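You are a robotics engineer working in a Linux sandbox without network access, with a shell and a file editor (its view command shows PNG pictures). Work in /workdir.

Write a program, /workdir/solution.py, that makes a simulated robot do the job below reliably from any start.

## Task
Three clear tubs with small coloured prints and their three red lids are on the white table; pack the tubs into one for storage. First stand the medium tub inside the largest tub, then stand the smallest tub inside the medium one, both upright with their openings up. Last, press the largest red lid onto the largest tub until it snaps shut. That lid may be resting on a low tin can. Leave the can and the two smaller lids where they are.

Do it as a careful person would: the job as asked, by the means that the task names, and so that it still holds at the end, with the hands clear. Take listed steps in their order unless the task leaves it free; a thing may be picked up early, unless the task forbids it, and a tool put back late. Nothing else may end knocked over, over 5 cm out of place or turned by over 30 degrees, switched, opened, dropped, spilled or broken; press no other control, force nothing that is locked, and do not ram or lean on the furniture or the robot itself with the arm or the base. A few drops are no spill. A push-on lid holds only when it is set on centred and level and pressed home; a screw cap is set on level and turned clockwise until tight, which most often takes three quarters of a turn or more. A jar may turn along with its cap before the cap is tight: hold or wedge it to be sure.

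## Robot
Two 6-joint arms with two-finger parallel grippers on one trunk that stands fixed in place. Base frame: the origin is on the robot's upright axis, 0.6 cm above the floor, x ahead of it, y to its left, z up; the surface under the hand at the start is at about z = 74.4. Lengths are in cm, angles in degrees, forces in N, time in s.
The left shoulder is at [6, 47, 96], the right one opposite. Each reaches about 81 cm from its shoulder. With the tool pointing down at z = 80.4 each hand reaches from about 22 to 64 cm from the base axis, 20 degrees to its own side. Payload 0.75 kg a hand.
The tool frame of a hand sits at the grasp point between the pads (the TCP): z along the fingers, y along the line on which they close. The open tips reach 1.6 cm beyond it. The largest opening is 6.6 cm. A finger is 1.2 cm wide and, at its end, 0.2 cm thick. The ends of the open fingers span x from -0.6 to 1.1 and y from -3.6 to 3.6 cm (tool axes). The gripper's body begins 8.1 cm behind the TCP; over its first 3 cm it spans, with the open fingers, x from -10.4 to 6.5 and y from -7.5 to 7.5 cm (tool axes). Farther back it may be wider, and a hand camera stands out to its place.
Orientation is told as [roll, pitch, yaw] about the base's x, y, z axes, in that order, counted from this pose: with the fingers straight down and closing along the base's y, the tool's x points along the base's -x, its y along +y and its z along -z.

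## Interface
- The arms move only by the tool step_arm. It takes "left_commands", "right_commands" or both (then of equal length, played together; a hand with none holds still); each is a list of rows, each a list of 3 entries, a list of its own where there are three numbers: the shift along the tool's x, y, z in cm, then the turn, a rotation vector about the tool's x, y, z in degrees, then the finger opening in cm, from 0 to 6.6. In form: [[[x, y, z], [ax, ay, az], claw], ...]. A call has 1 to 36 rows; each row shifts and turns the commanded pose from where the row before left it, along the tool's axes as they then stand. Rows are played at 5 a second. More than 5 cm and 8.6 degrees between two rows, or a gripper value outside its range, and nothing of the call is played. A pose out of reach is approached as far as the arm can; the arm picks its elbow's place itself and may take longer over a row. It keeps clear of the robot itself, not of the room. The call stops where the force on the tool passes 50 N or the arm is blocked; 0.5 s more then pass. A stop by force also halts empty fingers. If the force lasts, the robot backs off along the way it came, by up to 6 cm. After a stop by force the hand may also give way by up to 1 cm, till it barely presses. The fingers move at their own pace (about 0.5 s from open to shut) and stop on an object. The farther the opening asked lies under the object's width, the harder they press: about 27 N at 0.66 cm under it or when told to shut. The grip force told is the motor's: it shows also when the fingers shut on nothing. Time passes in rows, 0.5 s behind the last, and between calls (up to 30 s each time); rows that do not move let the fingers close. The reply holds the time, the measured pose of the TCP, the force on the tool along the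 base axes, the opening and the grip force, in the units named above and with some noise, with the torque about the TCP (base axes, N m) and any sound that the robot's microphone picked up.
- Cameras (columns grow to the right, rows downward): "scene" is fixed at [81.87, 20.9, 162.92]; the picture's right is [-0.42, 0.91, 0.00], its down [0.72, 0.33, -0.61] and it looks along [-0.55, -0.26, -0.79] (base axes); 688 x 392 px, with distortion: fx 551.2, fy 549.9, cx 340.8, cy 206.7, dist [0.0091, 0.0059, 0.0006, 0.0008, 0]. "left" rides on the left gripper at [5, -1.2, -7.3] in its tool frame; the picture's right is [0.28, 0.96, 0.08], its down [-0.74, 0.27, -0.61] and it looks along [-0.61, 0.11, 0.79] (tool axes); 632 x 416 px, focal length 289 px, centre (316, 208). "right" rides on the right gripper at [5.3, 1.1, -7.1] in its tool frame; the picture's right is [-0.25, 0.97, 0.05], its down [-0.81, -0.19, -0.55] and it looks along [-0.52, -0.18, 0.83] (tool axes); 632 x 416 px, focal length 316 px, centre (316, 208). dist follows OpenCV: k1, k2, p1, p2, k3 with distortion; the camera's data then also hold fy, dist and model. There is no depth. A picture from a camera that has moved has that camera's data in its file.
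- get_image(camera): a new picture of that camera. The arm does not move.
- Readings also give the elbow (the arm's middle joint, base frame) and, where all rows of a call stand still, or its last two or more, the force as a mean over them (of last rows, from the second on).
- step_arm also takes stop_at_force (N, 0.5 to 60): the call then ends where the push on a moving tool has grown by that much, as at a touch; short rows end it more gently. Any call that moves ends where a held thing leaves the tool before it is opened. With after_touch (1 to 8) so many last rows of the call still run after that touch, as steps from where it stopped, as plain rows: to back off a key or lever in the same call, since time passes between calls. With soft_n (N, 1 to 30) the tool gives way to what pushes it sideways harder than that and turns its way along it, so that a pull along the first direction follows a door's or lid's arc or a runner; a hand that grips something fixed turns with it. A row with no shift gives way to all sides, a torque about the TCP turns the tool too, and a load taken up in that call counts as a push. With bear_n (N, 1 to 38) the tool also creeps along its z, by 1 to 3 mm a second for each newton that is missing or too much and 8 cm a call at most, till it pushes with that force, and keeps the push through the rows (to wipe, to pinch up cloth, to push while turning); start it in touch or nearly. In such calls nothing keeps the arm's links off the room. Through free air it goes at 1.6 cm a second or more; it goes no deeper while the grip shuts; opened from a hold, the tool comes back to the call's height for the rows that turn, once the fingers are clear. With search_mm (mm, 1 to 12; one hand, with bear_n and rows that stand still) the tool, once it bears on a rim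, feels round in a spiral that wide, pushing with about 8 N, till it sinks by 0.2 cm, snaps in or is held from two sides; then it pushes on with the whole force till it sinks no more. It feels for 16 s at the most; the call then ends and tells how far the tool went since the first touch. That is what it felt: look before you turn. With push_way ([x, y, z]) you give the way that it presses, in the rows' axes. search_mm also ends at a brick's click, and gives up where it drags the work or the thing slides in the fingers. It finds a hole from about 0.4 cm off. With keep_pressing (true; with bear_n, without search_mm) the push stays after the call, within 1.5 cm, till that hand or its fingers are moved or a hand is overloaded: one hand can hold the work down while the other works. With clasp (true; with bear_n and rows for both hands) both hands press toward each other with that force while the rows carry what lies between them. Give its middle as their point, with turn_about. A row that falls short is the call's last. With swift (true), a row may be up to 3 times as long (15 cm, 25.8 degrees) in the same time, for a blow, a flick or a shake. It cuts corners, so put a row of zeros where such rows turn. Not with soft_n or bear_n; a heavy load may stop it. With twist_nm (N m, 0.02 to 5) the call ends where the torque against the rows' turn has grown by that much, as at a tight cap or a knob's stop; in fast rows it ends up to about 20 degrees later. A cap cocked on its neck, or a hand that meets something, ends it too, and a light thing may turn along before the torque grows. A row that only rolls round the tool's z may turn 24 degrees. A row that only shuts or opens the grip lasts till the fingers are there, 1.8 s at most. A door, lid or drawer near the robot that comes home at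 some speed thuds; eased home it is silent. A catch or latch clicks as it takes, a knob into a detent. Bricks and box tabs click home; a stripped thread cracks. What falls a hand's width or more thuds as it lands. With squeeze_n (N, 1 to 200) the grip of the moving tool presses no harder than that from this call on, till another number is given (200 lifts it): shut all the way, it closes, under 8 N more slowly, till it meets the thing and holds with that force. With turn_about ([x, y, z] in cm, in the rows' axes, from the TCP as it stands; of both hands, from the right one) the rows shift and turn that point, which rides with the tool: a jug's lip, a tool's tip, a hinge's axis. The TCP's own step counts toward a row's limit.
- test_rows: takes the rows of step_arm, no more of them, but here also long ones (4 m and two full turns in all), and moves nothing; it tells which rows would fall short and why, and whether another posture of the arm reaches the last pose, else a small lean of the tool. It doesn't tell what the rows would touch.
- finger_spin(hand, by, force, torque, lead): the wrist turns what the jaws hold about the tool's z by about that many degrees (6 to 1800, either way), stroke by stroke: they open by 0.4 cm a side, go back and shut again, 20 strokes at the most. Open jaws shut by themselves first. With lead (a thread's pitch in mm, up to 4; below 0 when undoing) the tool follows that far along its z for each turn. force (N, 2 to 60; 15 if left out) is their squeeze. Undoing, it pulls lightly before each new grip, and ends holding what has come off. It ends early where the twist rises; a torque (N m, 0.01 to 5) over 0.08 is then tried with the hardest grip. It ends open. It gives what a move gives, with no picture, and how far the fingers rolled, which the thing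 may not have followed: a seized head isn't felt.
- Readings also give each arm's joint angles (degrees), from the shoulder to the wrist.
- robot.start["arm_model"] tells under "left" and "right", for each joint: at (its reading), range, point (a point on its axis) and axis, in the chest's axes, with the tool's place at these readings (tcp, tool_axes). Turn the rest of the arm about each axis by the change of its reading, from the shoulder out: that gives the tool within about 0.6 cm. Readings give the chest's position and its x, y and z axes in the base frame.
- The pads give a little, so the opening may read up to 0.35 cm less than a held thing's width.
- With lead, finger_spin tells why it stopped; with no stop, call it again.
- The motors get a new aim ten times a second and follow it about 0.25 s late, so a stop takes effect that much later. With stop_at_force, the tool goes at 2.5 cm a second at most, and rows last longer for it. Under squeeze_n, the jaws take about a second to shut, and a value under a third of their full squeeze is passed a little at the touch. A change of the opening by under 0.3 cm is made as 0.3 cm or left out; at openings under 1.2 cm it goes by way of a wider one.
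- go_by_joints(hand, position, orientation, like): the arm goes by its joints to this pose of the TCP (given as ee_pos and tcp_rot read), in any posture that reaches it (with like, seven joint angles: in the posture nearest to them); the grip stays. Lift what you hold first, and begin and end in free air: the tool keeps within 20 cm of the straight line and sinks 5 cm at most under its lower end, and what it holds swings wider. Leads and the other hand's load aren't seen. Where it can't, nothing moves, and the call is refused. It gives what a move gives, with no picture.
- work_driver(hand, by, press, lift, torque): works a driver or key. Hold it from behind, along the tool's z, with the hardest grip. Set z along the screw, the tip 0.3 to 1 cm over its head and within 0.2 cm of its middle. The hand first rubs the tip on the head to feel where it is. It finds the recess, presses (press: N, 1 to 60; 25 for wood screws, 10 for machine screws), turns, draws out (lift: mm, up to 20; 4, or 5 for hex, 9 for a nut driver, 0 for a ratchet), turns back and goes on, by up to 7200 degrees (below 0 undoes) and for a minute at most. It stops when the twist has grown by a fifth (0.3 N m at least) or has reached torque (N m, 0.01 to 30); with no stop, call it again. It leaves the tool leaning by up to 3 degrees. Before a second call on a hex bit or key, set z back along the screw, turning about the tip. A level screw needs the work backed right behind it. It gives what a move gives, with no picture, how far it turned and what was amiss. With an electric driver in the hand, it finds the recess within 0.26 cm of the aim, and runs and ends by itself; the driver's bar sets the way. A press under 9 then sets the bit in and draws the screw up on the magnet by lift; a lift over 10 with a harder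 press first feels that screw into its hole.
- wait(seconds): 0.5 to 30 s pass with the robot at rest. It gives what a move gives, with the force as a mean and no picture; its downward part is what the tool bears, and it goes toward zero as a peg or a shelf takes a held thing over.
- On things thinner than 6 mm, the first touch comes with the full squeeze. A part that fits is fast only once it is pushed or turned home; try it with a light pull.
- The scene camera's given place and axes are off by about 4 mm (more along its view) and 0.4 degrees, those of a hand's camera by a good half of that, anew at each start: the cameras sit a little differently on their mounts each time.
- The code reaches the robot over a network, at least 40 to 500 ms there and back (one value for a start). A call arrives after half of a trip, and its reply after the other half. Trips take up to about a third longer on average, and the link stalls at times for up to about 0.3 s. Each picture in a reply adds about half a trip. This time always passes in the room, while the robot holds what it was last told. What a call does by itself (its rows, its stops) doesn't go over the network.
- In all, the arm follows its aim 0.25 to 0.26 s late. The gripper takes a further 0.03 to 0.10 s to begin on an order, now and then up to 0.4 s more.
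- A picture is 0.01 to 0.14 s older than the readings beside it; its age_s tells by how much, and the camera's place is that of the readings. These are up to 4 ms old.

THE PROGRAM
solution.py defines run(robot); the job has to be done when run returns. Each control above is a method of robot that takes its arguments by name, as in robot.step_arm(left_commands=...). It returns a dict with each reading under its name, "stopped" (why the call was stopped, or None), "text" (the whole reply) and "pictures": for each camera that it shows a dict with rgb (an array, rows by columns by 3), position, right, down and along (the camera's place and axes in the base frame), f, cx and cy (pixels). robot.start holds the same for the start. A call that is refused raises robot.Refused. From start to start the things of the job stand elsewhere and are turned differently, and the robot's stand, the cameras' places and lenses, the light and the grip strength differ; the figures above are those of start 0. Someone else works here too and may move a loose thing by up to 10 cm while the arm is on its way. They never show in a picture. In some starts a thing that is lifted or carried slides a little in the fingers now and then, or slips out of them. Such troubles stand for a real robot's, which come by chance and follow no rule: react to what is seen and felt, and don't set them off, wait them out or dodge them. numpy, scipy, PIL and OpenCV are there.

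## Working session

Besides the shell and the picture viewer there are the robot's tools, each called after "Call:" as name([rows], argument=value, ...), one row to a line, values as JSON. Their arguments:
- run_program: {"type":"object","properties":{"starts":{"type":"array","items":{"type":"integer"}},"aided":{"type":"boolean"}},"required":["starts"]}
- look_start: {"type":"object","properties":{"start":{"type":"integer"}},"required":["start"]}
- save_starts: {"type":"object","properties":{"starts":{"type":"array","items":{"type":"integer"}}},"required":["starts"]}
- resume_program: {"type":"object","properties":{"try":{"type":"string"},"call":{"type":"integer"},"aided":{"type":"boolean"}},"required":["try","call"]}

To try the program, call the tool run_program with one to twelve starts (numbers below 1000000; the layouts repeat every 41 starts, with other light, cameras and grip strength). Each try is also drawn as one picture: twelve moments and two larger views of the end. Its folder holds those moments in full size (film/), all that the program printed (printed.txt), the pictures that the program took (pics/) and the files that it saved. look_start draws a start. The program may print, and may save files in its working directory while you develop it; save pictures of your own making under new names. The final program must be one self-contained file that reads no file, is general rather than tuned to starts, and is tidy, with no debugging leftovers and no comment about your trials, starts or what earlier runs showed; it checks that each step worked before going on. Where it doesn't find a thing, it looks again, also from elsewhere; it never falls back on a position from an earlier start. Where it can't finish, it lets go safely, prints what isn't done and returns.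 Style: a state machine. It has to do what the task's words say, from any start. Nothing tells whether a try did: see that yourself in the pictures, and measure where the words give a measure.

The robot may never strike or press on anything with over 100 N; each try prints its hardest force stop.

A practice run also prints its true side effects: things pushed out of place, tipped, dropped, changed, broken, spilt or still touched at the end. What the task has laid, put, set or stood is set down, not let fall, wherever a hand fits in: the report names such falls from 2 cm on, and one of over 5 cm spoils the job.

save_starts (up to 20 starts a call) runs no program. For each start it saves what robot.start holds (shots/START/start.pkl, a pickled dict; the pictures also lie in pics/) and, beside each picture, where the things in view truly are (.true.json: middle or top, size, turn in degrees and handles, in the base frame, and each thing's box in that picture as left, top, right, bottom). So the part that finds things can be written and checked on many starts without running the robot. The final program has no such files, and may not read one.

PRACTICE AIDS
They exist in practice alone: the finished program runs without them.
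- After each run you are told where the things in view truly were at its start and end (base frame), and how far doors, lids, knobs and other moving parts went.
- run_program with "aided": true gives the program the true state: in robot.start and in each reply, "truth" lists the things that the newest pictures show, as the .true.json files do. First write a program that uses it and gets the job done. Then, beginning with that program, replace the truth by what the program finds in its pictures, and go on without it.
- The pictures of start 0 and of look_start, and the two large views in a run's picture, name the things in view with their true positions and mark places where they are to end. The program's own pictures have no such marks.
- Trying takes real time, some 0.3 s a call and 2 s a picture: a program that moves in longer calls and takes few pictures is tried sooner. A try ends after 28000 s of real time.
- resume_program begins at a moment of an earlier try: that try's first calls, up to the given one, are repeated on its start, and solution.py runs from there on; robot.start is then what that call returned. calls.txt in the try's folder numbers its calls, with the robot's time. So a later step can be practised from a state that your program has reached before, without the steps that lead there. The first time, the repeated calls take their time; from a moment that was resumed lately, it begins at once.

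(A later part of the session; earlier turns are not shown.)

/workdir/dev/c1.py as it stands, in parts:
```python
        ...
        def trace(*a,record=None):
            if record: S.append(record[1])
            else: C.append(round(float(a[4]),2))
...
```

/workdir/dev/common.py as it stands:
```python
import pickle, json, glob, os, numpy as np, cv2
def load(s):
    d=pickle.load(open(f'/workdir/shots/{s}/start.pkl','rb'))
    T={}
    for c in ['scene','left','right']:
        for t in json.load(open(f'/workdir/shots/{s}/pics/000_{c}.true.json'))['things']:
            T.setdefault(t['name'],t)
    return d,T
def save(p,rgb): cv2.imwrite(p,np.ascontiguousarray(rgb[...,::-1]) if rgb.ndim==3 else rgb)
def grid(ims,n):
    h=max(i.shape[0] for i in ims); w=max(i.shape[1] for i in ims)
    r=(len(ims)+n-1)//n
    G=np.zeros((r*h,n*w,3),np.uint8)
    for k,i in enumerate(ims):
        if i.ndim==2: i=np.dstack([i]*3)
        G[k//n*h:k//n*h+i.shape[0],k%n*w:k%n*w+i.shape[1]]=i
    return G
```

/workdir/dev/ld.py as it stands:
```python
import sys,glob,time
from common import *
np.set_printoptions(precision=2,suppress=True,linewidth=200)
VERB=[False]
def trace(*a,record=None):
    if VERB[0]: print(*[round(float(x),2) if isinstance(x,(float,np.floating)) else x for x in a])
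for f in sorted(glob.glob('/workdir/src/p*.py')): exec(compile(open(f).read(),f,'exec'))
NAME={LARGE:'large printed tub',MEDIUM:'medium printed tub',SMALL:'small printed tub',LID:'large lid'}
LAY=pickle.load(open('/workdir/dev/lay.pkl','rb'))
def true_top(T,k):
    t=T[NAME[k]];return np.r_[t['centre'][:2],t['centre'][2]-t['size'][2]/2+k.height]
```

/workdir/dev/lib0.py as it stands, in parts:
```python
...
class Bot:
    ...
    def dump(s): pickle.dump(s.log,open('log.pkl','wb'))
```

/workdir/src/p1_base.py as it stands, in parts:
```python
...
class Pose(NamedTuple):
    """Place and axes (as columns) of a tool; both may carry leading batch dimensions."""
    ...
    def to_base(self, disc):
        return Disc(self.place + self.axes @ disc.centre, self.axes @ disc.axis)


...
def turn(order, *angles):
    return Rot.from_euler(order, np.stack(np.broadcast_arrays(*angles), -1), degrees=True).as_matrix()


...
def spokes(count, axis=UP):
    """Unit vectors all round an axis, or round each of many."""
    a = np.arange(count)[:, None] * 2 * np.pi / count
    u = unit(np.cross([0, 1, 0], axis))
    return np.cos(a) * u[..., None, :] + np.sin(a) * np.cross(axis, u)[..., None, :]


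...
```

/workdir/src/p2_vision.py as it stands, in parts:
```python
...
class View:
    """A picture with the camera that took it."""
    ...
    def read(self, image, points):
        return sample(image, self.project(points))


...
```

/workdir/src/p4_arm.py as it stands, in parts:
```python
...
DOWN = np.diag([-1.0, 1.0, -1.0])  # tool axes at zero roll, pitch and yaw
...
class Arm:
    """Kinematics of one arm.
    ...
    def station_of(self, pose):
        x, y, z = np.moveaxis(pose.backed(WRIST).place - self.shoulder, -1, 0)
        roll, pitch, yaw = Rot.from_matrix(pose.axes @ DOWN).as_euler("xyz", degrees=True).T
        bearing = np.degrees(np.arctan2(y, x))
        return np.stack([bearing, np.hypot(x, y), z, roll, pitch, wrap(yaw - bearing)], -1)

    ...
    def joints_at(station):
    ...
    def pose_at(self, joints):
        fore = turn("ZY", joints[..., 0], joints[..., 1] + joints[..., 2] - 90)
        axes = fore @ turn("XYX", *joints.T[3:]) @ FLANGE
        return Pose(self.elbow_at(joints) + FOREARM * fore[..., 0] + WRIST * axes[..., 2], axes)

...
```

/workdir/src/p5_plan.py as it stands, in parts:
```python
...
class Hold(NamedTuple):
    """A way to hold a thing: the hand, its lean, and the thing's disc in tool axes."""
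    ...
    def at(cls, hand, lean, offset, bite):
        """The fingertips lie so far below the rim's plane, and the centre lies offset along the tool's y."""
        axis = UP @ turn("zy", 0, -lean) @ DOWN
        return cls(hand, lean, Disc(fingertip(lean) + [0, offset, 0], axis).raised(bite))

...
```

View /workdir/dev/t.png

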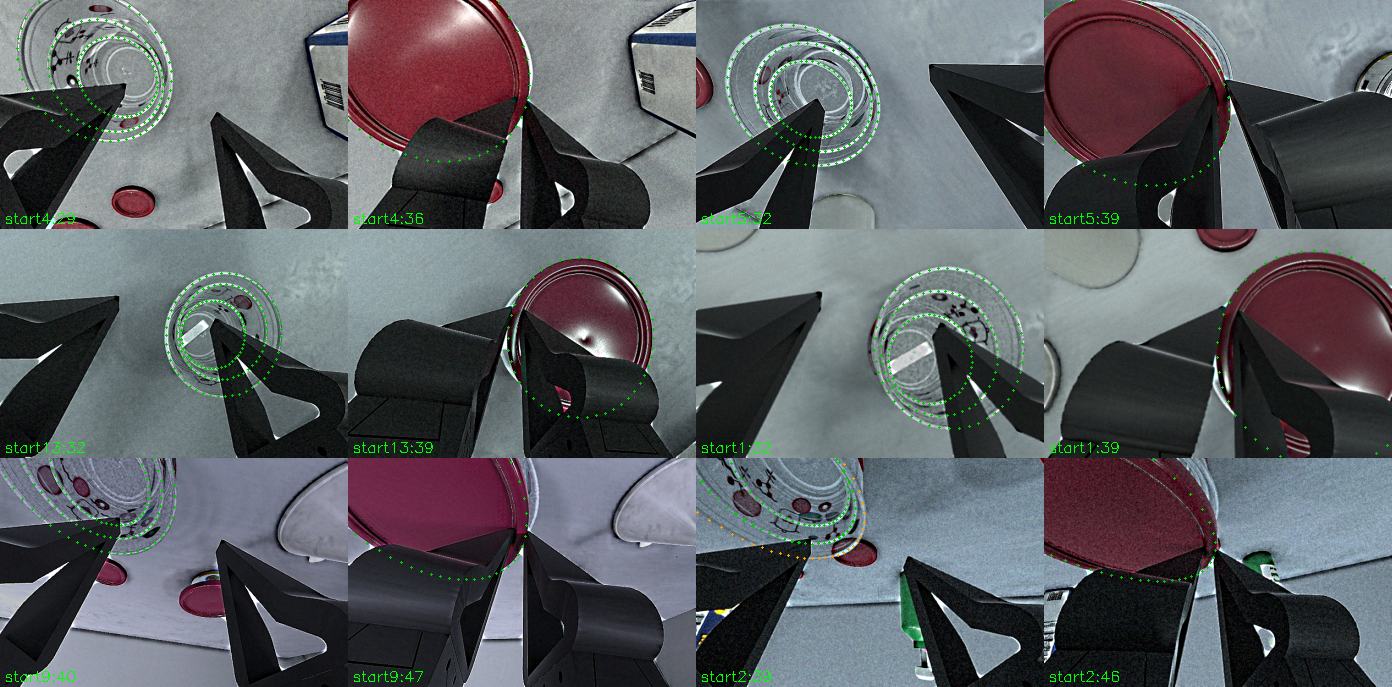

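```bash
cd /workdir/dev; cat ed.py; cat b6.py; cat > f1.py <<'E'
from c4 import *
for s,side,lean,sg in [(4,'left',-10,-1),(5,'right',-10,-1),(13,'left',-37,1),(1,'left',-43,1),(9,'left',10,-1),(9,'left',0,-1),(2,'left',31,-1),(2,'left',25,-1),(14,'right',18,1),(16,'right',25,1),(16,'right',25,-1),(7,'left',18,1),(7,'right',18,1)]:
    S=pickle.load(open(f'/workdir/shots/{s}/start.pkl','rb'));v=View(S['pictures'][side]);p=Pose(np.array(S[side+'_ee_pos']),turn('xyz',*S[side+'_tcp_rot'])@DOWN)
    def share(lean,sg):
        d=p.to_base(Hold.at(None,lean,sg*5.68,.5).disc)
        return v.read(np.ones(v.rgb.shape[:2],np.float32),d.centre+6*spokes(60,d.axis)).mean()
    print(s,side,lean,'%.2f'%share(lean,sg),int(v.focal[0]),np.array([share(l,sg) for l in (18,10,0,-10,-18,-25,-37,-49)]),np.array([share(l,-sg) for l in (18,10,0,-10,-18,-25,-37,-49)]))
E
python3 f1.py
```

```text
def sub(f,*pairs):
    f=f if '/' in f else '/workdir/src/'+f
    s=open(f).read()
    for a,b in pairs:
        assert s.count(a)>=1,(f,a)
        s=s.replace(a,b)
    open(f,'w').write(s)
def block(f,a,b,new):
    f=f if '/' in f else '/workdir/src/'+f
    s=open(f).read();i=s.index(a);j=s.index(b,i+1);open(f,'w').write(s[:i]+new+s[j:])
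from ld import *
SH={'left':np.array([6,47,96.]),'right':np.array([6,-47,96.])}
def true_clear(T,points,radii):
    best=(99,'')
    for n,t in T.items():
        if t['size'][2]<8: continue
        c=np.array(t['centre']);h=np.array(t['size'])/2;q=(points-c)@turn('zy',t['yaw'],0)
        if 'box' in n: d=norm(np.maximum(abs(q)-h,0))
        elif 'funnel' in n: d=np.min([np.hypot(np.maximum(norm(q[...,:2])-r,0),np.maximum(q[...,2]+h[2]-z,0)) for r,z in ((6.7,1),(4,4),(1,12.5))],0)
        elif 'liquid' in n: d=np.hypot(np.maximum(norm(q[...,:2])-6,0),np.maximum(q[...,2]+h[2]-19,0))
        else: d=np.hypot(np.maximum(norm(q[...,:2])-h[0],0),np.maximum(q[...,2]-h[2],0))
        best=min(best,((d-radii).min(),n.split()[-1]))
    return best
if __name__=='__main__':
  ims=[];LE=pickle.load(open('leads.pkl','rb'))
  for s in eval(sys.argv[1]):
    d,_=load(s);T=LAY[s%41];v=View(d['pictures']['scene']);t0=time.time();g=find_ground(v);room=Room()
    if g is None: print(s,'no ground')
    else: room.carve(v,g)
    im=np.clip(v.rgb*190./np.percentile(v.rgb,90),0,255)
    if g: im[g.low&g.outline]*=[.7,1,.7];im[~g.low&~g.dark]*=[1,.6,1]
    ims.append(cv2.resize(im.astype(np.uint8),None,fx=.5,fy=.5,interpolation=cv2.INTER_AREA))
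    hands=[Arm(SH[h]) for h in SH]
    for h,n in zip(hands,SH): h.side=n
    places={k:Disc(true_top(T,k) if NAME[k] in T else max((l for l in LE[s] if l[1]==k.name),key=lambda l:l[0])[2]+UP) for k in NAME}
    room.measure(places);pl=Planner(hands,room,places);out=[];taken=[l[2] for l in LE[s] if l[1]=='large lid']+[p.centre for p in places.values()]
    for k,dz in ((MEDIUM,-.9),(SMALL,-1.8),(LID,.8)):
        goal=places[LARGE].raised(dz)
        for leg in range(2):
            o=pl.transfers(k,places[k],goal,True)
            if not o or o[0].cost>4: o=sorted(o+pl.relays(k,places[k],goal,taken),key=lambda o:o.cost)
            if not o: out.append(k.name+' NONE');break
            o=o[0];H=o.hold.hand;src=places.pop(k);a=o.hold.pose(src,o.pick_yaw);b=o.hold.pose(o.goal,o.place_yaw);a2=a.moved(pl.lift(k,src));b2=b.moved(pl.hover(k,o.goal));b3=o.hold.aside(b2,peek(k)*(o.goal is goal))
            st=H.station_of;rt=pl.route(H,st(a2),st(b3),o.hold.balls(k));park=np.array([0,24,32,0,0,0.])
            p1=sweep([park,*pl.route(H,park,st(a.backed(11))),st(a)]);p2=sweep([st(a),st(a2),*rt,st(b2),st(b)])
            c=min(true_clear(T,*H.balls_at(H.joints_at(p1),SPREAD)),true_clear(T,*H.balls_at(H.joints_at(p2),o.hold.balls(k))))
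            out.append(f"{k.name[0] if k is not LID else 'L'} {H.side[0]} c{o.cost:.1f} l{o.hold.lean:.0f} y{st(a)[5]:.0f}/{st(b)[5]:.0f} m{joint_margin(H.joints_at(np.r_[p1,p2])).min():.0f}"+(f" rt{len(rt)}" if len(rt)>1 else '')+(f" !{c[1]} {c[0]:.1f}" if c[0]<4 else ''))
            if o.goal is goal: break
            places[k]=o.goal
    p=pl.pointings(places[LARGE],8)
    print(s,' | '.join(out),'| P',(p[0][0].hand.side[0],p[0][0].lean) if p else None,'%.1fs'%(time.time()-t0))
  save('t.png',grid(ims[:30],5))
4 left -10 0.58 268 [0.58 0.57 0.58 0.58 0.55 0.55 0.57 0.72] [0.87 0.9  1.   1.   1.   1.   1.   1.  ]
5 right -10 0.85 295 [0.68 0.66 0.75 0.85 0.93 1.   1.   1.  ] [0.5  0.49 0.5  0.48 0.48 0.46 0.45 0.44]
13 left -37 1.00 256 [0.83 0.83 1.   1.   1.   1.   1.   1.  ] [0.57 0.55 0.55 0.57 0.55 0.53 0.53 0.57]
1 left -43 0.80 321 [0.65 0.6  0.63 0.72 0.73 0.75 0.78 0.8 ] [0.53 0.52 0.52 0.5  0.48 0.48 0.47 0.45]
9 left 10 0.55 263 [0.55 0.55 0.55 0.57 0.55 0.53 0.52 0.5 ] [0.67 0.65 0.67 0.77 0.92 0.95 1.   1.  ]
9 left 0 0.55 263 [0.55 0.55 0.55 0.57 0.55 0.53 0.52 0.5 ] [0.67 0.65 0.67 0.77 0.92 0.95 1.   1.  ]
2 left 31 0.58 264 [0.55 0.55 0.55 0.57 0.55 0.55 0.57 0.7 ] [0.87 0.95 1.   1.   1.   1.   1.   1.  ]
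2 left 25 0.58 264 [0.55 0.55 0.55 0.57 0.55 0.55 0.57 0.7 ] [0.87 0.95 1.   1.   1.   1.   1.   1.  ]
14 right 18 0.55 275 [0.55 0.55 0.55 0.55 0.53 0.53 0.52 0.63] [0.8  0.82 0.92 1.   1.   1.   1.   1.  ]
16 right 25 0.48 314 [0.48 0.45 0.45 0.43 0.42 0.42 0.4  0.42] [0.77 0.78 0.87 1.   1.   1.   1.   1.  ]
16 right 25 0.77 314 [0.77 0.78 0.87 1.   1.   1.   1.   1.  ] [0.48 0.45 0.45 0.43 0.42 0.42 0.4  0.42]
7 left 18 0.72 263 [0.72 0.68 0.77 0.92 1.   1.   1.   1.  ] [0.57 0.55 0.57 0.57 0.55 0.55 0.5  0.5 ]
7 right 18 0.55 304 [0.55 0.55 0.55 0.55 0.53 0.53 0.56 0.7 ] [0.72 0.72 0.75 0.82 0.85 0.9  0.93 0.83]
```

```bash
cd /workdir/dev; cat > f2.py <<'E'
from c4 import *
for a in sys.argv[1:]:
    run,k=a.split(':');R=[r for r in pickle.load(open(f'/workdir/runs/{run}/rec.pkl','rb')) if r[0]=='lag']
    n=0;idx=[]
    for l in open(f'/workdir/runs/{run}/trace.txt'):
        if l.startswith('  move'): n+=1
        if l.startswith('STATE lay_lid'): idx.append(n)
    i=idx[int(k)];print(a,R[i][2])
    for j in range(i-2,i+7):
        r,p=R[j],R[j-1];print('want',r[2]-p[4],'lead',r[3]-r[2],'err',r[4]-r[2],int(r[5]))
E
python3 f2.py 023_start9:1 023_start13:0 023_start2:1 023_start4:0
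```

```text
023_start9:1 [13.46 43.18 58.67  9.18 78.48 -8.41]
want [ -0.14 -10.42  -4.06   0.09  14.59  -0.27] lead [ 0.04 -2.14 -0.87 -0.07  0.38 -0.  ] err [ 0.22  0.14 -0.11  0.07  0.26 -0.12] 0
want [-60.    17.28 -30.08   0.57  10.64  -9.91] lead [ 0.09 -0.26 -0.82 -0.06  0.25 -0.07] err [ 0.1  -0.42  1.28  0.06 -0.52  0.18] 0
want [ 4.83  4.81 -9.54  8.83  5.19  2.95] lead [ 0.21 -0.05 -1.22  0.17  0.51  0.08] err [ 0.1   0.26  0.14 -0.01  0.04  0.06] 0
want [ 0.22  0.62  0.18  0.09 -0.87  0.05] lead [ 0.16 -0.18  0.28  0.08 -0.04 -0.04] err [-0.04 -0.03  0.8   0.09 -0.2  -0.08] 1
want [ 0.27  0.89 -0.84 -0.06 -0.65  0.17] lead [ 0.16 -0.18 -1.28 -0.15 -0.04  0.05] err [-0.02  0.32 -0.55 -0.18  0.33  0.3 ] 1
want [ 0.47 -0.77  1.49  0.21 -0.88  0.07] lead [ 0.16 -2.81  0.28  0.17 -0.04 -0.03] err [ 0.05 -0.29  0.74  0.03 -0.2   0.03] 1
want [ 0.43  0.49 -1.12 -0.03  0.3   0.48] lead [ 0.16 -0.18 -1.28 -0.1   0.49  0.05] err [-0.01  0.11 -0.11  0.03  0.13  0.13] 1
want [ 0.47 -0.39  0.63 -0.01 -0.44  0.29] lead [ 0.16 -2.8   0.28 -0.08 -0.04  0.05] err [-0.16 -0.17  0.53  0.11  0.13 -0.15] 1
want [ 1.91  0.66 -0.16 -4.19 -1.55  2.83] lead [ 0.16 -0.18 -0.75 -0.28 -0.04  0.05] err [-0.1   0.52 -0.46  0.02  0.38 -0.16] 1
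023_start13:0 [-56.09  48.26  59.49  20.64  39.7  153.42]
want [ 0.16 -8.38 -1.05 -2.98  7.6   7.25] lead [ 0.09 -1.7  -0.99 -0.24  0.2   0.56] err [ 0.    0.16  0.05 -0.14 -0.35 -0.1 ] 0
want [ -9.83  35.18 -65.9  -21.26 -27.07 112.51] lead [-0.21 -0.35 -1.02 -0.17  0.37  0.61] err [-0.1  -0.18  0.51 -0.09  0.1   0.42] 0
want [ 5.32 -3.99  7.11  6.52 -2.12  3.31] lead [ 0.15 -2.73  0.04  0.23 -0.16  0.4 ] err [ 0.06  0.31 -0.01 -0.05 -0.01  0.21] 0
want [ 0.26  0.08  1.44  0.72 -2.13 -0.96] lead [ 0.13 -0.94  0.04  0.26 -0.15 -0.26] err [-0.05 -0.09  0.53  0.2  -0.16  0.01] 1
want [ 0.27  0.89 -0.47  0.03 -0.73 -0.21] lead [ 0.13 -0.25 -1.27  0.1  -0.15 -0.26] err [-0.16  0.19 -0.39  0.32  0.39 -0.38] 1
want [ 0.61 -0.56  1.2  -0.46 -0.96  0.75] lead [ 0.13 -2.87  0.04 -0.13 -0.15  0.29] err [-0.14 -0.13  0.57  0.4   0.09 -0.7 ] 1
want [ 0.63  0.22 -0.74 -0.86 -0.18  1.48] lead [ 0.13 -0.25 -1.27 -0.13 -0.15  0.29] err [-0.06  0.13 -0.27 -0.13 -0.16  0.18] 1
want [ 0.49 -0.7   1.39  0.04 -0.49  0.12] lead [ 0.13 -2.86  0.04  0.11 -0.15  0.24] err [-0.02 -0.16  0.24 -0.06  0.26  0.33] 1
want [ 1.4   0.46  0.7  -5.98 -2.97  3.14] lead [ 0.13 -0.67  0.02 -0.13 -0.15  0.29] err [-0.16 -0.22  0.51  0.17 -0.06 -0.24] 1
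023_start2:1 [-44.11  54.83  41.31  16.27  60.8  -17.32]
want [  0.05 -12.58  -3.08   9.72  13.3  -12.56] lead [ 0.04 -2.54 -0.91 -0.2   0.33  0.13] err [ 0.   -0.23  0.4  -0.64  0.    0.94] 0
want [-16.    24.14 -41.9   38.96   5.63 -98.72] lead [-0.08 -0.11 -1.11  0.12  0.33 -0.27] err [ 0.04  0.13  0.    0.02  0.14 -0.09] 0
want [  5.82   8.98 -16.27   4.38   8.42   7.86] lead [ 0.11 -0.19 -1.11  0.11  0.26  0.02] err [-0.12  0.05  0.19  0.04  0.03 -0.29] 0
want [ 0.31  0.17  1.38  0.47 -1.92 -0.14] lead [ 0.17 -0.21 -0.03  0.09 -0.15 -0.17] err [ 0.    0.01  0.7  -0.06 -0.37  0.01] 1
want [ 0.21  0.55 -0.24  0.15 -0.67 -0.12] lead [ 0.17 -0.21 -1.2   0.09 -0.15 -0.22] err [-0.14  0.31 -0.71  0.18  0.05 -0.28] 1
want [ 0.53 -1.22  2.59 -0.17 -1.08  0.38] lead [ 0.17 -3.28 -0.03 -0.   -0.15  0.17] err [-0.18 -0.23  0.38  0.26 -0.18 -0.36] 1
want [ 0.64  0.13 -0.18 -0.44 -0.04  0.84] lead [ 0.17 -0.42 -1.2  -0.    0.    0.17] err [ 0.06 -0.13 -0.16 -0.12  0.01  0.15] 1
want [ 0.36 -0.41  1.2   0.03 -0.62  0.16] lead [ 0.17 -3.27 -0.03  0.06 -0.15  0.17] err [-0.02 -0.09 -0.17  0.01  0.44  0.07] 1
want [ 1.55 -0.36  2.35 -4.69 -3.58  1.97] lead [ 0.17 -2.5  -0.03 -0.   -0.15  0.17] err [-0.    0.28  0.64  0.31 -0.42 -0.52] 1
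023_start4:0 [  4.76  20.55 102.03  10.47  64.37   8.93]
want [-0.1  -7.1  -8.1  -0.78 15.59  1.26] lead [ 0.01 -1.33 -0.64 -0.27  0.27  0.25] err [ 0.14 -0.21  0.37 -0.39 -0.08  0.28] 0
want [  0.52  18.46 -25.98  -5.1    6.2   -6.22] lead [ 0.24  0.24 -0.83 -0.07  0.3   0.  ] err [ 0.05  0.59  0.03  0.   -0.17  0.04] 0
want [ 4.52  3.25 -6.92 12.34  0.22 -2.57] lead [ 0.22 -0.04 -0.84 -0.06  0.28 -0.02] err [ 0.2  -0.08  0.04 -0.33  0.28  0.26] 0
want [ 0.3   1.22  0.35  0.39 -1.76 -0.02] lead [ 0.12 -0.01  0.15  0.11 -0.3  -0.04] err [ 0.09  0.05 -0.16 -0.32  0.28  0.14] 1
want [ 0.17  0.91  0.4   0.47 -1.5  -0.15] lead [ 0.1  -0.01  0.15  0.11 -0.3  -0.12] err [-0.04  0.02 -0.02 -0.13 -0.16  0.08] 1
want [ 0.65  0.18 -0.19  0.22  0.08  0.48] lead [ 0.12 -0.01 -0.86  0.11  0.23  0.11] err [-0.03  0.09 -0.01 -0.23 -0.11  0.03] 1
want [ 0.62  0.13 -0.36  0.3   0.17  0.54] lead [ 0.12 -0.14 -0.86  0.11  0.39  0.11] err [-0.04 -0.03  0.05 -0.15 -0.17 -0.02] 1
want [ 0.62  0.26 -0.45  0.21  0.24  0.59] lead [ 0.12 -0.01 -0.86  0.11  0.39  0.11] err [-0.04 -0.14  0.2  -0.24 -0.2   0.11] 1
want [ 2.04  1.83 -1.47 -3.73  0.61  4.35] lead [ 0.12 -0.01 -0.86 -0.08  0.39  0.11] err [-0.27  0.01  0.    0.06  0.16 -0.28] 1
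```

```bash
cd /workdir/dev; cat > f3.py <<'E'
from c4 import *
SEQ=[]
for d in sorted(glob.glob('/workdir/runs/02[13]_*')+glob.glob('/workdir/runs/019_*')):
    try: R=[r for r in pickle.load(open(d+'/rec.pkl','rb')) if r[0]=='lag']
    except Exception: continue
    n=0;seq={'left':[],'right':[]};st=''
    for l in open(d+'/trace.txt'):
        if l.startswith('STATE'): st=l.split()[1]
        if l.startswith('  move'):
            r=R[n];n+=1;seq[l.split()[1]].append((r[1],r[2],r[3],r[4],r[5] and st not in('lay_lid','nest'),st))
    SEQ+=[s for s in seq.values() if len(s)>10]
pickle.dump(SEQ,open('seq.pkl','wb'));print(len(SEQ),sum(map(len,SEQ)))
E
python3 f3.py; cat > f4.py <<'E'
from ld import *
from scipy.optimize import minimize
SEQ=pickle.load(open('seq.pkl','rb'));A=Arm(np.zeros(3))
D=[]
for s in SEQ:
    s=[r for r in s[1:] if not r[4]]
    q=np.array([r[3] for r in s]);way=np.clip(np.array([r[1]-r[0] for r in s])/.05,-1,1);lag=np.array([r[2]-r[3] for r in s]);dq=np.r_[[np.full(6,50)],np.diff(q,axis=0)]
    p=A.pose_at(q);rad=np.c_[np.cos(np.radians(q[:,0])),np.sin(np.radians(q[:,0]))]
    u=30.6*np.sin(np.radians(q[:,1]+11.3));f=30*np.sin(np.radians(q[:,1]+q[:,2]));h=20*(p.axes[:,:2,2]*rad).sum(1)
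    D.append(dict(q=q,way=way,lag=lag,dq=dq,u=u,f=f,h=h,ok=(abs(way)==1)&(dq*way>.08)))
pickle.dump(D,open('D.pkl','wb'))
for j in range(6):
    X=np.concatenate([np.c_[np.ones(len(d['u'])),d['u']/30,d['f']/30,d['h']/20,d['way'][:,j],d['way'][:,j]*d['u']/30,d['way'][:,j]*d['f']/30][d['ok'][:,j]] for d in D]);y=np.concatenate([d['lag'][d['ok'][:,j],j] for d in D])
    c=np.linalg.lstsq(X,y,rcond=None)[0];print(j,c,'rms %.2f'%np.std(y-X@c),len(y))
    per=np.array([np.linalg.lstsq(np.c_[np.ones(d['ok'][:,j].sum()),d['way'][d['ok'][:,j],j]]*(((d['u']+d['f'])/55)[d['ok'][:,j],None] if j==1 else 1),d['lag'][d['ok'][:,j],j],rcond=None)[0] for d in D])
    print('   per arm mean',per.mean(0),'sd',per.std(0))
E
python3 f4.py
```

```text
42 2240
0 [-0.08 -0.05  0.11  0.03  0.12 -0.04  0.07] rms 0.19 1342
   per arm mean [0.02 0.15] sd [0.14 0.05]
1 [-0.01 -0.94 -0.78 -0.11  0.25  0.52  0.6 ] rms 0.27 1787
   per arm mean [-1.61  1.34] sd [0.13 0.1 ]
2 [ 0.39 -0.01 -0.91 -0.06  0.34 -0.14  0.2 ] rms 0.46 1746
   per arm mean [-0.48  0.44] sd [0.2  0.09]
3 [-0.04  0.11 -0.   -0.11  0.21  0.01 -0.06] rms 0.24 1342
   per arm mean [0.   0.16] sd [0.12 0.08]
4 [-0.18  0.05  0.22 -0.26  0.29 -0.01 -0.09] rms 0.32 1694
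   per arm mean [0.02 0.21] sd [0.12 0.08]
5 [ 0.17  0.04 -0.21  0.05  0.24 -0.05 -0.02] rms 0.27 1569
   per arm mean [0.02 0.18] sd [0.12 0.07]
```

```bash
cd /workdir/dev; cat > f5.py <<'E'
from ld import *
from scipy.optimize import minimize
D=pickle.load(open('D.pkl','rb'))
M0=np.array([0,-1.6,-.48,0,0,0]);B0=np.array([.15,1.34,.42,.16,.21,.18])
def ev(f,show=True):
    E=[];S=[];OK=[];RV=[]
    for d in D:
        sc=np.ones_like(d['q']);sc[:,1]=(d['u']+d['f'])/55
        E.append(f(d,sc));S.append(abs(d['dq'][:,:3]).max(1));OK.append(d['ok']);RV.append(np.r_[[np.zeros(6,bool)],d['way'][1:]*d['way'][:-1]<0])
    E,S,OK,RV=map(np.concatenate,(E,S,OK,RV))
    r=lambda m:np.sqrt((np.minimum(E**2,1)*m).sum(0)/m.sum(0))
    if show: print('  tiny',r(OK&(S<2.5)[:,None]),'rev',r(OK&RV&(S<2.5)[:,None]),'mid',r(OK&((S>2.5)&(S<12))[:,None]),'big',r(OK&(S>12)[:,None]))
    return r(OK&(S<12)[:,None])
def old(d,sc):
    L=np.array([M0-B0,M0+B0]);E=[]
    for w,l,s,dq in zip(d['way'],d['lag'],sc,d['dq']):
        E.append(l-(L.mean(0)+w*(L[1]-L[0])/2)*s)
        if abs(dq[:3]).max()>2.5: L+=.5*np.clip(l/s-L,-.8,.8)*(w==[[-1],[1]])
    return np.array(E)
def mk(g_slow,g_band,g_fast,decay):
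  def f(d,sc):
    m=M0.copy();b=B0.copy();x=np.zeros(6);E=[]
    for w,l,s,dq,ok in zip(d['way'],d['lag'],sc,d['dq'],d['ok']):
        x=x*np.exp(-abs(dq)/decay)
        e=l-(m+w*b)*s-x;E.append(e);e=np.clip(e,-.8,.8)*(abs(w)==1)
        m=m+g_slow*e;b=b+g_band*e*w;x=x+g_fast*e
    return np.array(E)
  return f
print('old');ev(old)
for p in [(0,0,0,1),(.15,.05,0,1),(.5,.05,0,1),(.1,.03,.7,2),(.1,.03,.7,6),(.1,.03,.7,20),(.1,0,.7,20),(.1,0,.9,20),(.1,0,.5,20),(.1,0,.7,60)]: print(p);ev(mk(*p))
E
python3 f5.py
```

```text
old
  tiny [0.09 0.21 0.39 0.22 0.34 0.26] rev [0.1  0.24 0.41 0.21 0.37 0.25] mid [0.13 0.22 0.38 0.23 0.31 0.28] big [0.22 0.29 0.43 0.23 0.33 0.29]
(0, 0, 0, 1)
  tiny [0.1  0.24 0.41 0.24 0.32 0.26] rev [0.11 0.23 0.39 0.24 0.34 0.24] mid [0.13 0.25 0.4  0.23 0.31 0.27] big [0.23 0.31 0.45 0.23 0.33 0.27]
(0.15, 0.05, 0, 1)
  tiny [0.09 0.19 0.35 0.22 0.3  0.26] rev [0.09 0.21 0.36 0.21 0.33 0.25] mid [0.12 0.21 0.35 0.22 0.29 0.26] big [0.21 0.28 0.42 0.23 0.31 0.26]
(0.5, 0.05, 0, 1)
  tiny [0.09 0.2  0.35 0.23 0.32 0.27] rev [0.1  0.23 0.36 0.22 0.36 0.27] mid [0.13 0.21 0.36 0.23 0.31 0.28] big [0.22 0.29 0.44 0.24 0.33 0.29]
(0.1, 0.03, 0.7, 2)
  tiny [0.09 0.19 0.34 0.23 0.31 0.26] rev [0.1  0.22 0.35 0.23 0.34 0.27] mid [0.12 0.21 0.35 0.22 0.29 0.26] big [0.21 0.28 0.42 0.21 0.31 0.26]
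(0.1, 0.03, 0.7, 6)
  tiny [0.1  0.2  0.35 0.24 0.32 0.28] rev [0.11 0.23 0.36 0.24 0.35 0.28] mid [0.12 0.21 0.35 0.23 0.3  0.28] big [0.21 0.28 0.43 0.22 0.31 0.27]
(0.1, 0.03, 0.7, 20)
  tiny [0.1  0.21 0.36 0.25 0.34 0.29] rev [0.11 0.25 0.36 0.25 0.37 0.29] mid [0.13 0.21 0.36 0.24 0.31 0.29] big [0.22 0.29 0.43 0.23 0.32 0.28]
(0.1, 0, 0.7, 20)
  tiny [0.1  0.22 0.35 0.26 0.33 0.29] rev [0.11 0.27 0.35 0.26 0.37 0.29] mid [0.13 0.22 0.37 0.24 0.31 0.29] big [0.22 0.29 0.43 0.23 0.32 0.28]
(0.1, 0, 0.9, 20)
  tiny [0.11 0.24 0.37 0.28 0.36 0.31] rev [0.13 0.3  0.37 0.29 0.39 0.31] mid [0.13 0.23 0.38 0.26 0.33 0.3 ] big [0.23 0.3  0.43 0.24 0.33 0.29]
(0.1, 0, 0.5, 20)
  tiny [0.09 0.2  0.34 0.24 0.32 0.27] rev [0.1  0.25 0.34 0.23 0.36 0.28] mid [0.12 0.21 0.36 0.23 0.3  0.27] big [0.22 0.29 0.43 0.22 0.31 0.27]
(0.1, 0, 0.7, 60)
  tiny [0.1  0.22 0.35 0.26 0.34 0.29] rev [0.12 0.27 0.36 0.26 0.38 0.29] mid [0.13 0.23 0.37 0.25 0.33 0.3 ] big [0.23 0.3  0.44 0.24 0.34 0.29]
```

```bash
cd /workdir/dev; cat > f6.py <<'E'
from ld import *
E=[]
for s in range(120):
    S=pickle.load(open(f'/workdir/shots/{s}/start.pkl','rb'))
    for side in('left','right'):
        A=Arm(np.add(S["chest position"], S["arm_model"][side]["point"][1]));p=Pose(np.array(S[side+'_ee_pos']),turn('xyz',*S[side+'_tcp_rot'])@DOWN)
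        q=np.delete(S[side+'_joint angles'],2);m=A.pose_at(q)
        E.append(np.r_[p.place-m.place,Rot.from_matrix(p.axes@m.axes.T).as_rotvec(degrees=True),A.joints_at(A.station_of(p))-q,A.shoulder*[1,np.sign(A.shoulder[1]),1]])
E=np.array(E);np.set_printoptions(precision=3);print(E.mean(0));print(E.std(0));print(S['left_joint angles'],S['left_tcp_rot'],S['left_ee_pos'],{k:v for k,v in S['pictures']['left'].items() if k!='rgb'})
E
python3 f6.py
```

```text
[ -0.022 -29.429   0.008   0.52   -0.047  -0.083 -43.6    -0.101   0.131  -0.019  -0.058 -43.519   6.002  47.     96.001]
[ 0.027 35.12   0.032  0.63   0.052  0.091 52.654  0.06   0.089  0.086  0.063 52.616  0.011  0.011  0.01 ]
[50.4, 8.5, 0.0, 83.0, 0.0, 89.3, 50.2] [0.6, 0.5, -0.1] [31.54, 16.16, 104.03] {'position': array([ 26.14,  14.14, 111.5 ]), 'right': array([-0.318,  0.948,  0.009]), 'down': array([0.801, 0.264, 0.537]), 'along': array([ 0.507,  0.178, -0.843]), 'f': 323.1, 'cx': 316.0, 'cy': 208.0, 'age_s': 0.05}
```

```bash
cd /workdir/dev; cat > f7.py <<'E'
exec(open('f5.py').read().split("print('old')")[0])
f=mk(.1,.03,0,1)
E=[];Q=[];OK=[];pw=[]
P=np.exp(np.linspace(np.log(.4),np.log(200),6000))
for d in D:
    sc=np.ones_like(d['q']);sc[:,1]=(d['u']+d['f'])/55;e=np.clip(f(d,sc),-1,1)*d['ok'];E.append(e);Q.append(d['q'])
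    pw.append(abs((e[None]*np.exp(2j*np.pi*d['q'][None]/P[:,None,None])).sum(1))**2/(e**2).sum(0))
pw=np.mean(pw,0);E=np.concatenate(E)
for j in range(6): i=pw[:,j].argmax();print(j,P[i].round(3),pw[i,j].round(1),np.median(pw[:,j]).round(1))
print(np.corrcoef(E.T))
E
python3 f7.py
```

```text
0 1.676 1.7 1.2
1 1.647 1.8 1.3
2 150.732 2.0 1.2
3 41.935 1.6 1.1
4 1.011 1.4 1.0
5 0.606 1.6 1.0
[[ 1.    0.02 -0.03 -0.32 -0.    0.4 ]
 [ 0.02  1.   -0.69 -0.06  0.51  0.07]
 [-0.03 -0.69  1.    0.09 -0.74 -0.12]
 [-0.32 -0.06  0.09  1.   -0.06 -0.59]
 [-0.    0.51 -0.74 -0.06  1.    0.07]
 [ 0.4   0.07 -0.12 -0.59  0.07  1.  ]]
```

```bash
cd /workdir/dev; cat > f8.py <<'E'
exec(open('f5.py').read().split("print('old')")[0])
f=mk(.1,.03,0,1);A=Arm(np.zeros(3));O=[];S=[]
for d in D:
    sc=np.ones_like(d['q']);sc[:,1]=(d['u']+d['f'])/55;e=f(d,sc);q=d['q']*[0,1,1,1,1,1];a,b=A.pose_at(q),A.pose_at(q+e);m=d['ok'][:,[1,2,4]].all(1)
    o=np.c_[b.place-a.place,Rot.from_matrix(b.axes@a.axes.swapaxes(1,2)).as_rotvec(degrees=True)][m];O.append(o);S.append(abs(d['dq'][:,:3]).max(1)[m])
print(np.array([1.48*np.median(abs(o[:,0])) for o in O]))
O=np.concatenate(O);S=np.concatenate(S)
for lo,hi in((0,2.5),(2.5,6),(6,12),(12,999)): m=(S>lo)&(S<hi);print(m.sum(),1.48*np.median(abs(O[m]),0),np.percentile(abs(O[m]),95,0))
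E
python3 f8.py; grep -B1 "  grip 1.8" /workdir/runs/023_start*/trace.txt | cut -d/ -f5- | cut -c10-60 | grep -v '^$' | paste - - | head -14
```

```text
[0.06 0.1  0.08 0.08 0.1  0.11 0.09 0.09 0.16 0.09 0.07 0.06 0.08 0.1  0.09 0.1  0.06 0.06 0.09 0.1  0.1  0.07 0.08 0.08 0.06 0.09 0.1  0.18 0.07 0.07 0.07 0.08 0.1  0.09 0.09 0.1  0.08 0.09 0.1
 0.07 0.09 0.06]
259 [0.07 0.06 0.1  0.12 0.2  0.15] [0.16 0.13 0.3  0.23 0.44 0.28]
451 [0.08 0.07 0.11 0.14 0.23 0.18] [0.17 0.15 0.23 0.27 0.41 0.29]
384 [0.09 0.08 0.11 0.16 0.21 0.16] [0.17 0.15 0.23 0.31 0.39 0.3 ]
399 [0.1  0.08 0.11 0.15 0.21 0.17] [0.21 0.18 0.27 0.35 0.38 0.32]
-  HOOK 5.0 -0.45 [ 0.1   0.03 -0.02] [-0.57 -0.82 	:  grip 1.8 [60.9   4.8  83.99] w 1.8 0.1
-  HOOK 5.0 -0.45 [ 0.12 -0.11 -0.08] [-0.68 -0.74 	:  grip 1.8 [47.79 -3.66 83.52] w 1.82 0.0
-  TEXT stops so far: 3, the hardest at 50 N	:  grip 1.8 [36.81 -6.84 84.16] w 1.83 0.1
-  HOOK 5.0 -0.45 [ 0.11 -0.03 -0.21] [-0.47  0.88 	:  grip 1.8 [ 57.16 -11.96  83.76] w 1.77 0.1
-  HOOK 5.0 -0.45 [ 0.   -0.05 -0.02] [-0.29  0.96 	:  grip 1.8 [ 61.88 -17.97  85.02] w 1.78 0.2
-  HOOK 5.0 -0.45 [-0.08 -0.13 -0.31] [-0.47 -0.88 	:  grip 1.8 [56.95  7.43 84.49] w 1.79 0.1
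-  TEXT stops so far: 3, the hardest at 54 N	:  grip 1.8 [57.56  6.79 84.21] w 1.82 0.0
-  HOOK 5.0 -0.45 [ 0.17 -0.    0.  ] [-0.22 -0.98 	:  grip 1.8 [45.22 55.48 83.63] w 1.84 0.2
-  HOOK 5.0 -0.45 [0.07 0.03 0.13] [ 0.24 -0.97  0.	:  grip 1.8 [ 49.26 -45.49  85.17] w 1.77 0.1
-  HOOK 5.0 -0.45 [-0.06  0.02  0.08] [-0.94 -0.35 	:  grip 1.8 [50.97 -5.9  84.28] w 1.78 0.1
-  HOOK 5.0 -0.45 [ 0.   -0.04 -0.05] [ 0.81 -0.59 	:  grip 1.8 [55.27 62.   85.24] w 1.84 0.0
-  TEXT stops so far: 3, the hardest at 52 N	:  grip 1.8 [57.5  64.67 84.98] w 1.84 0.1
```

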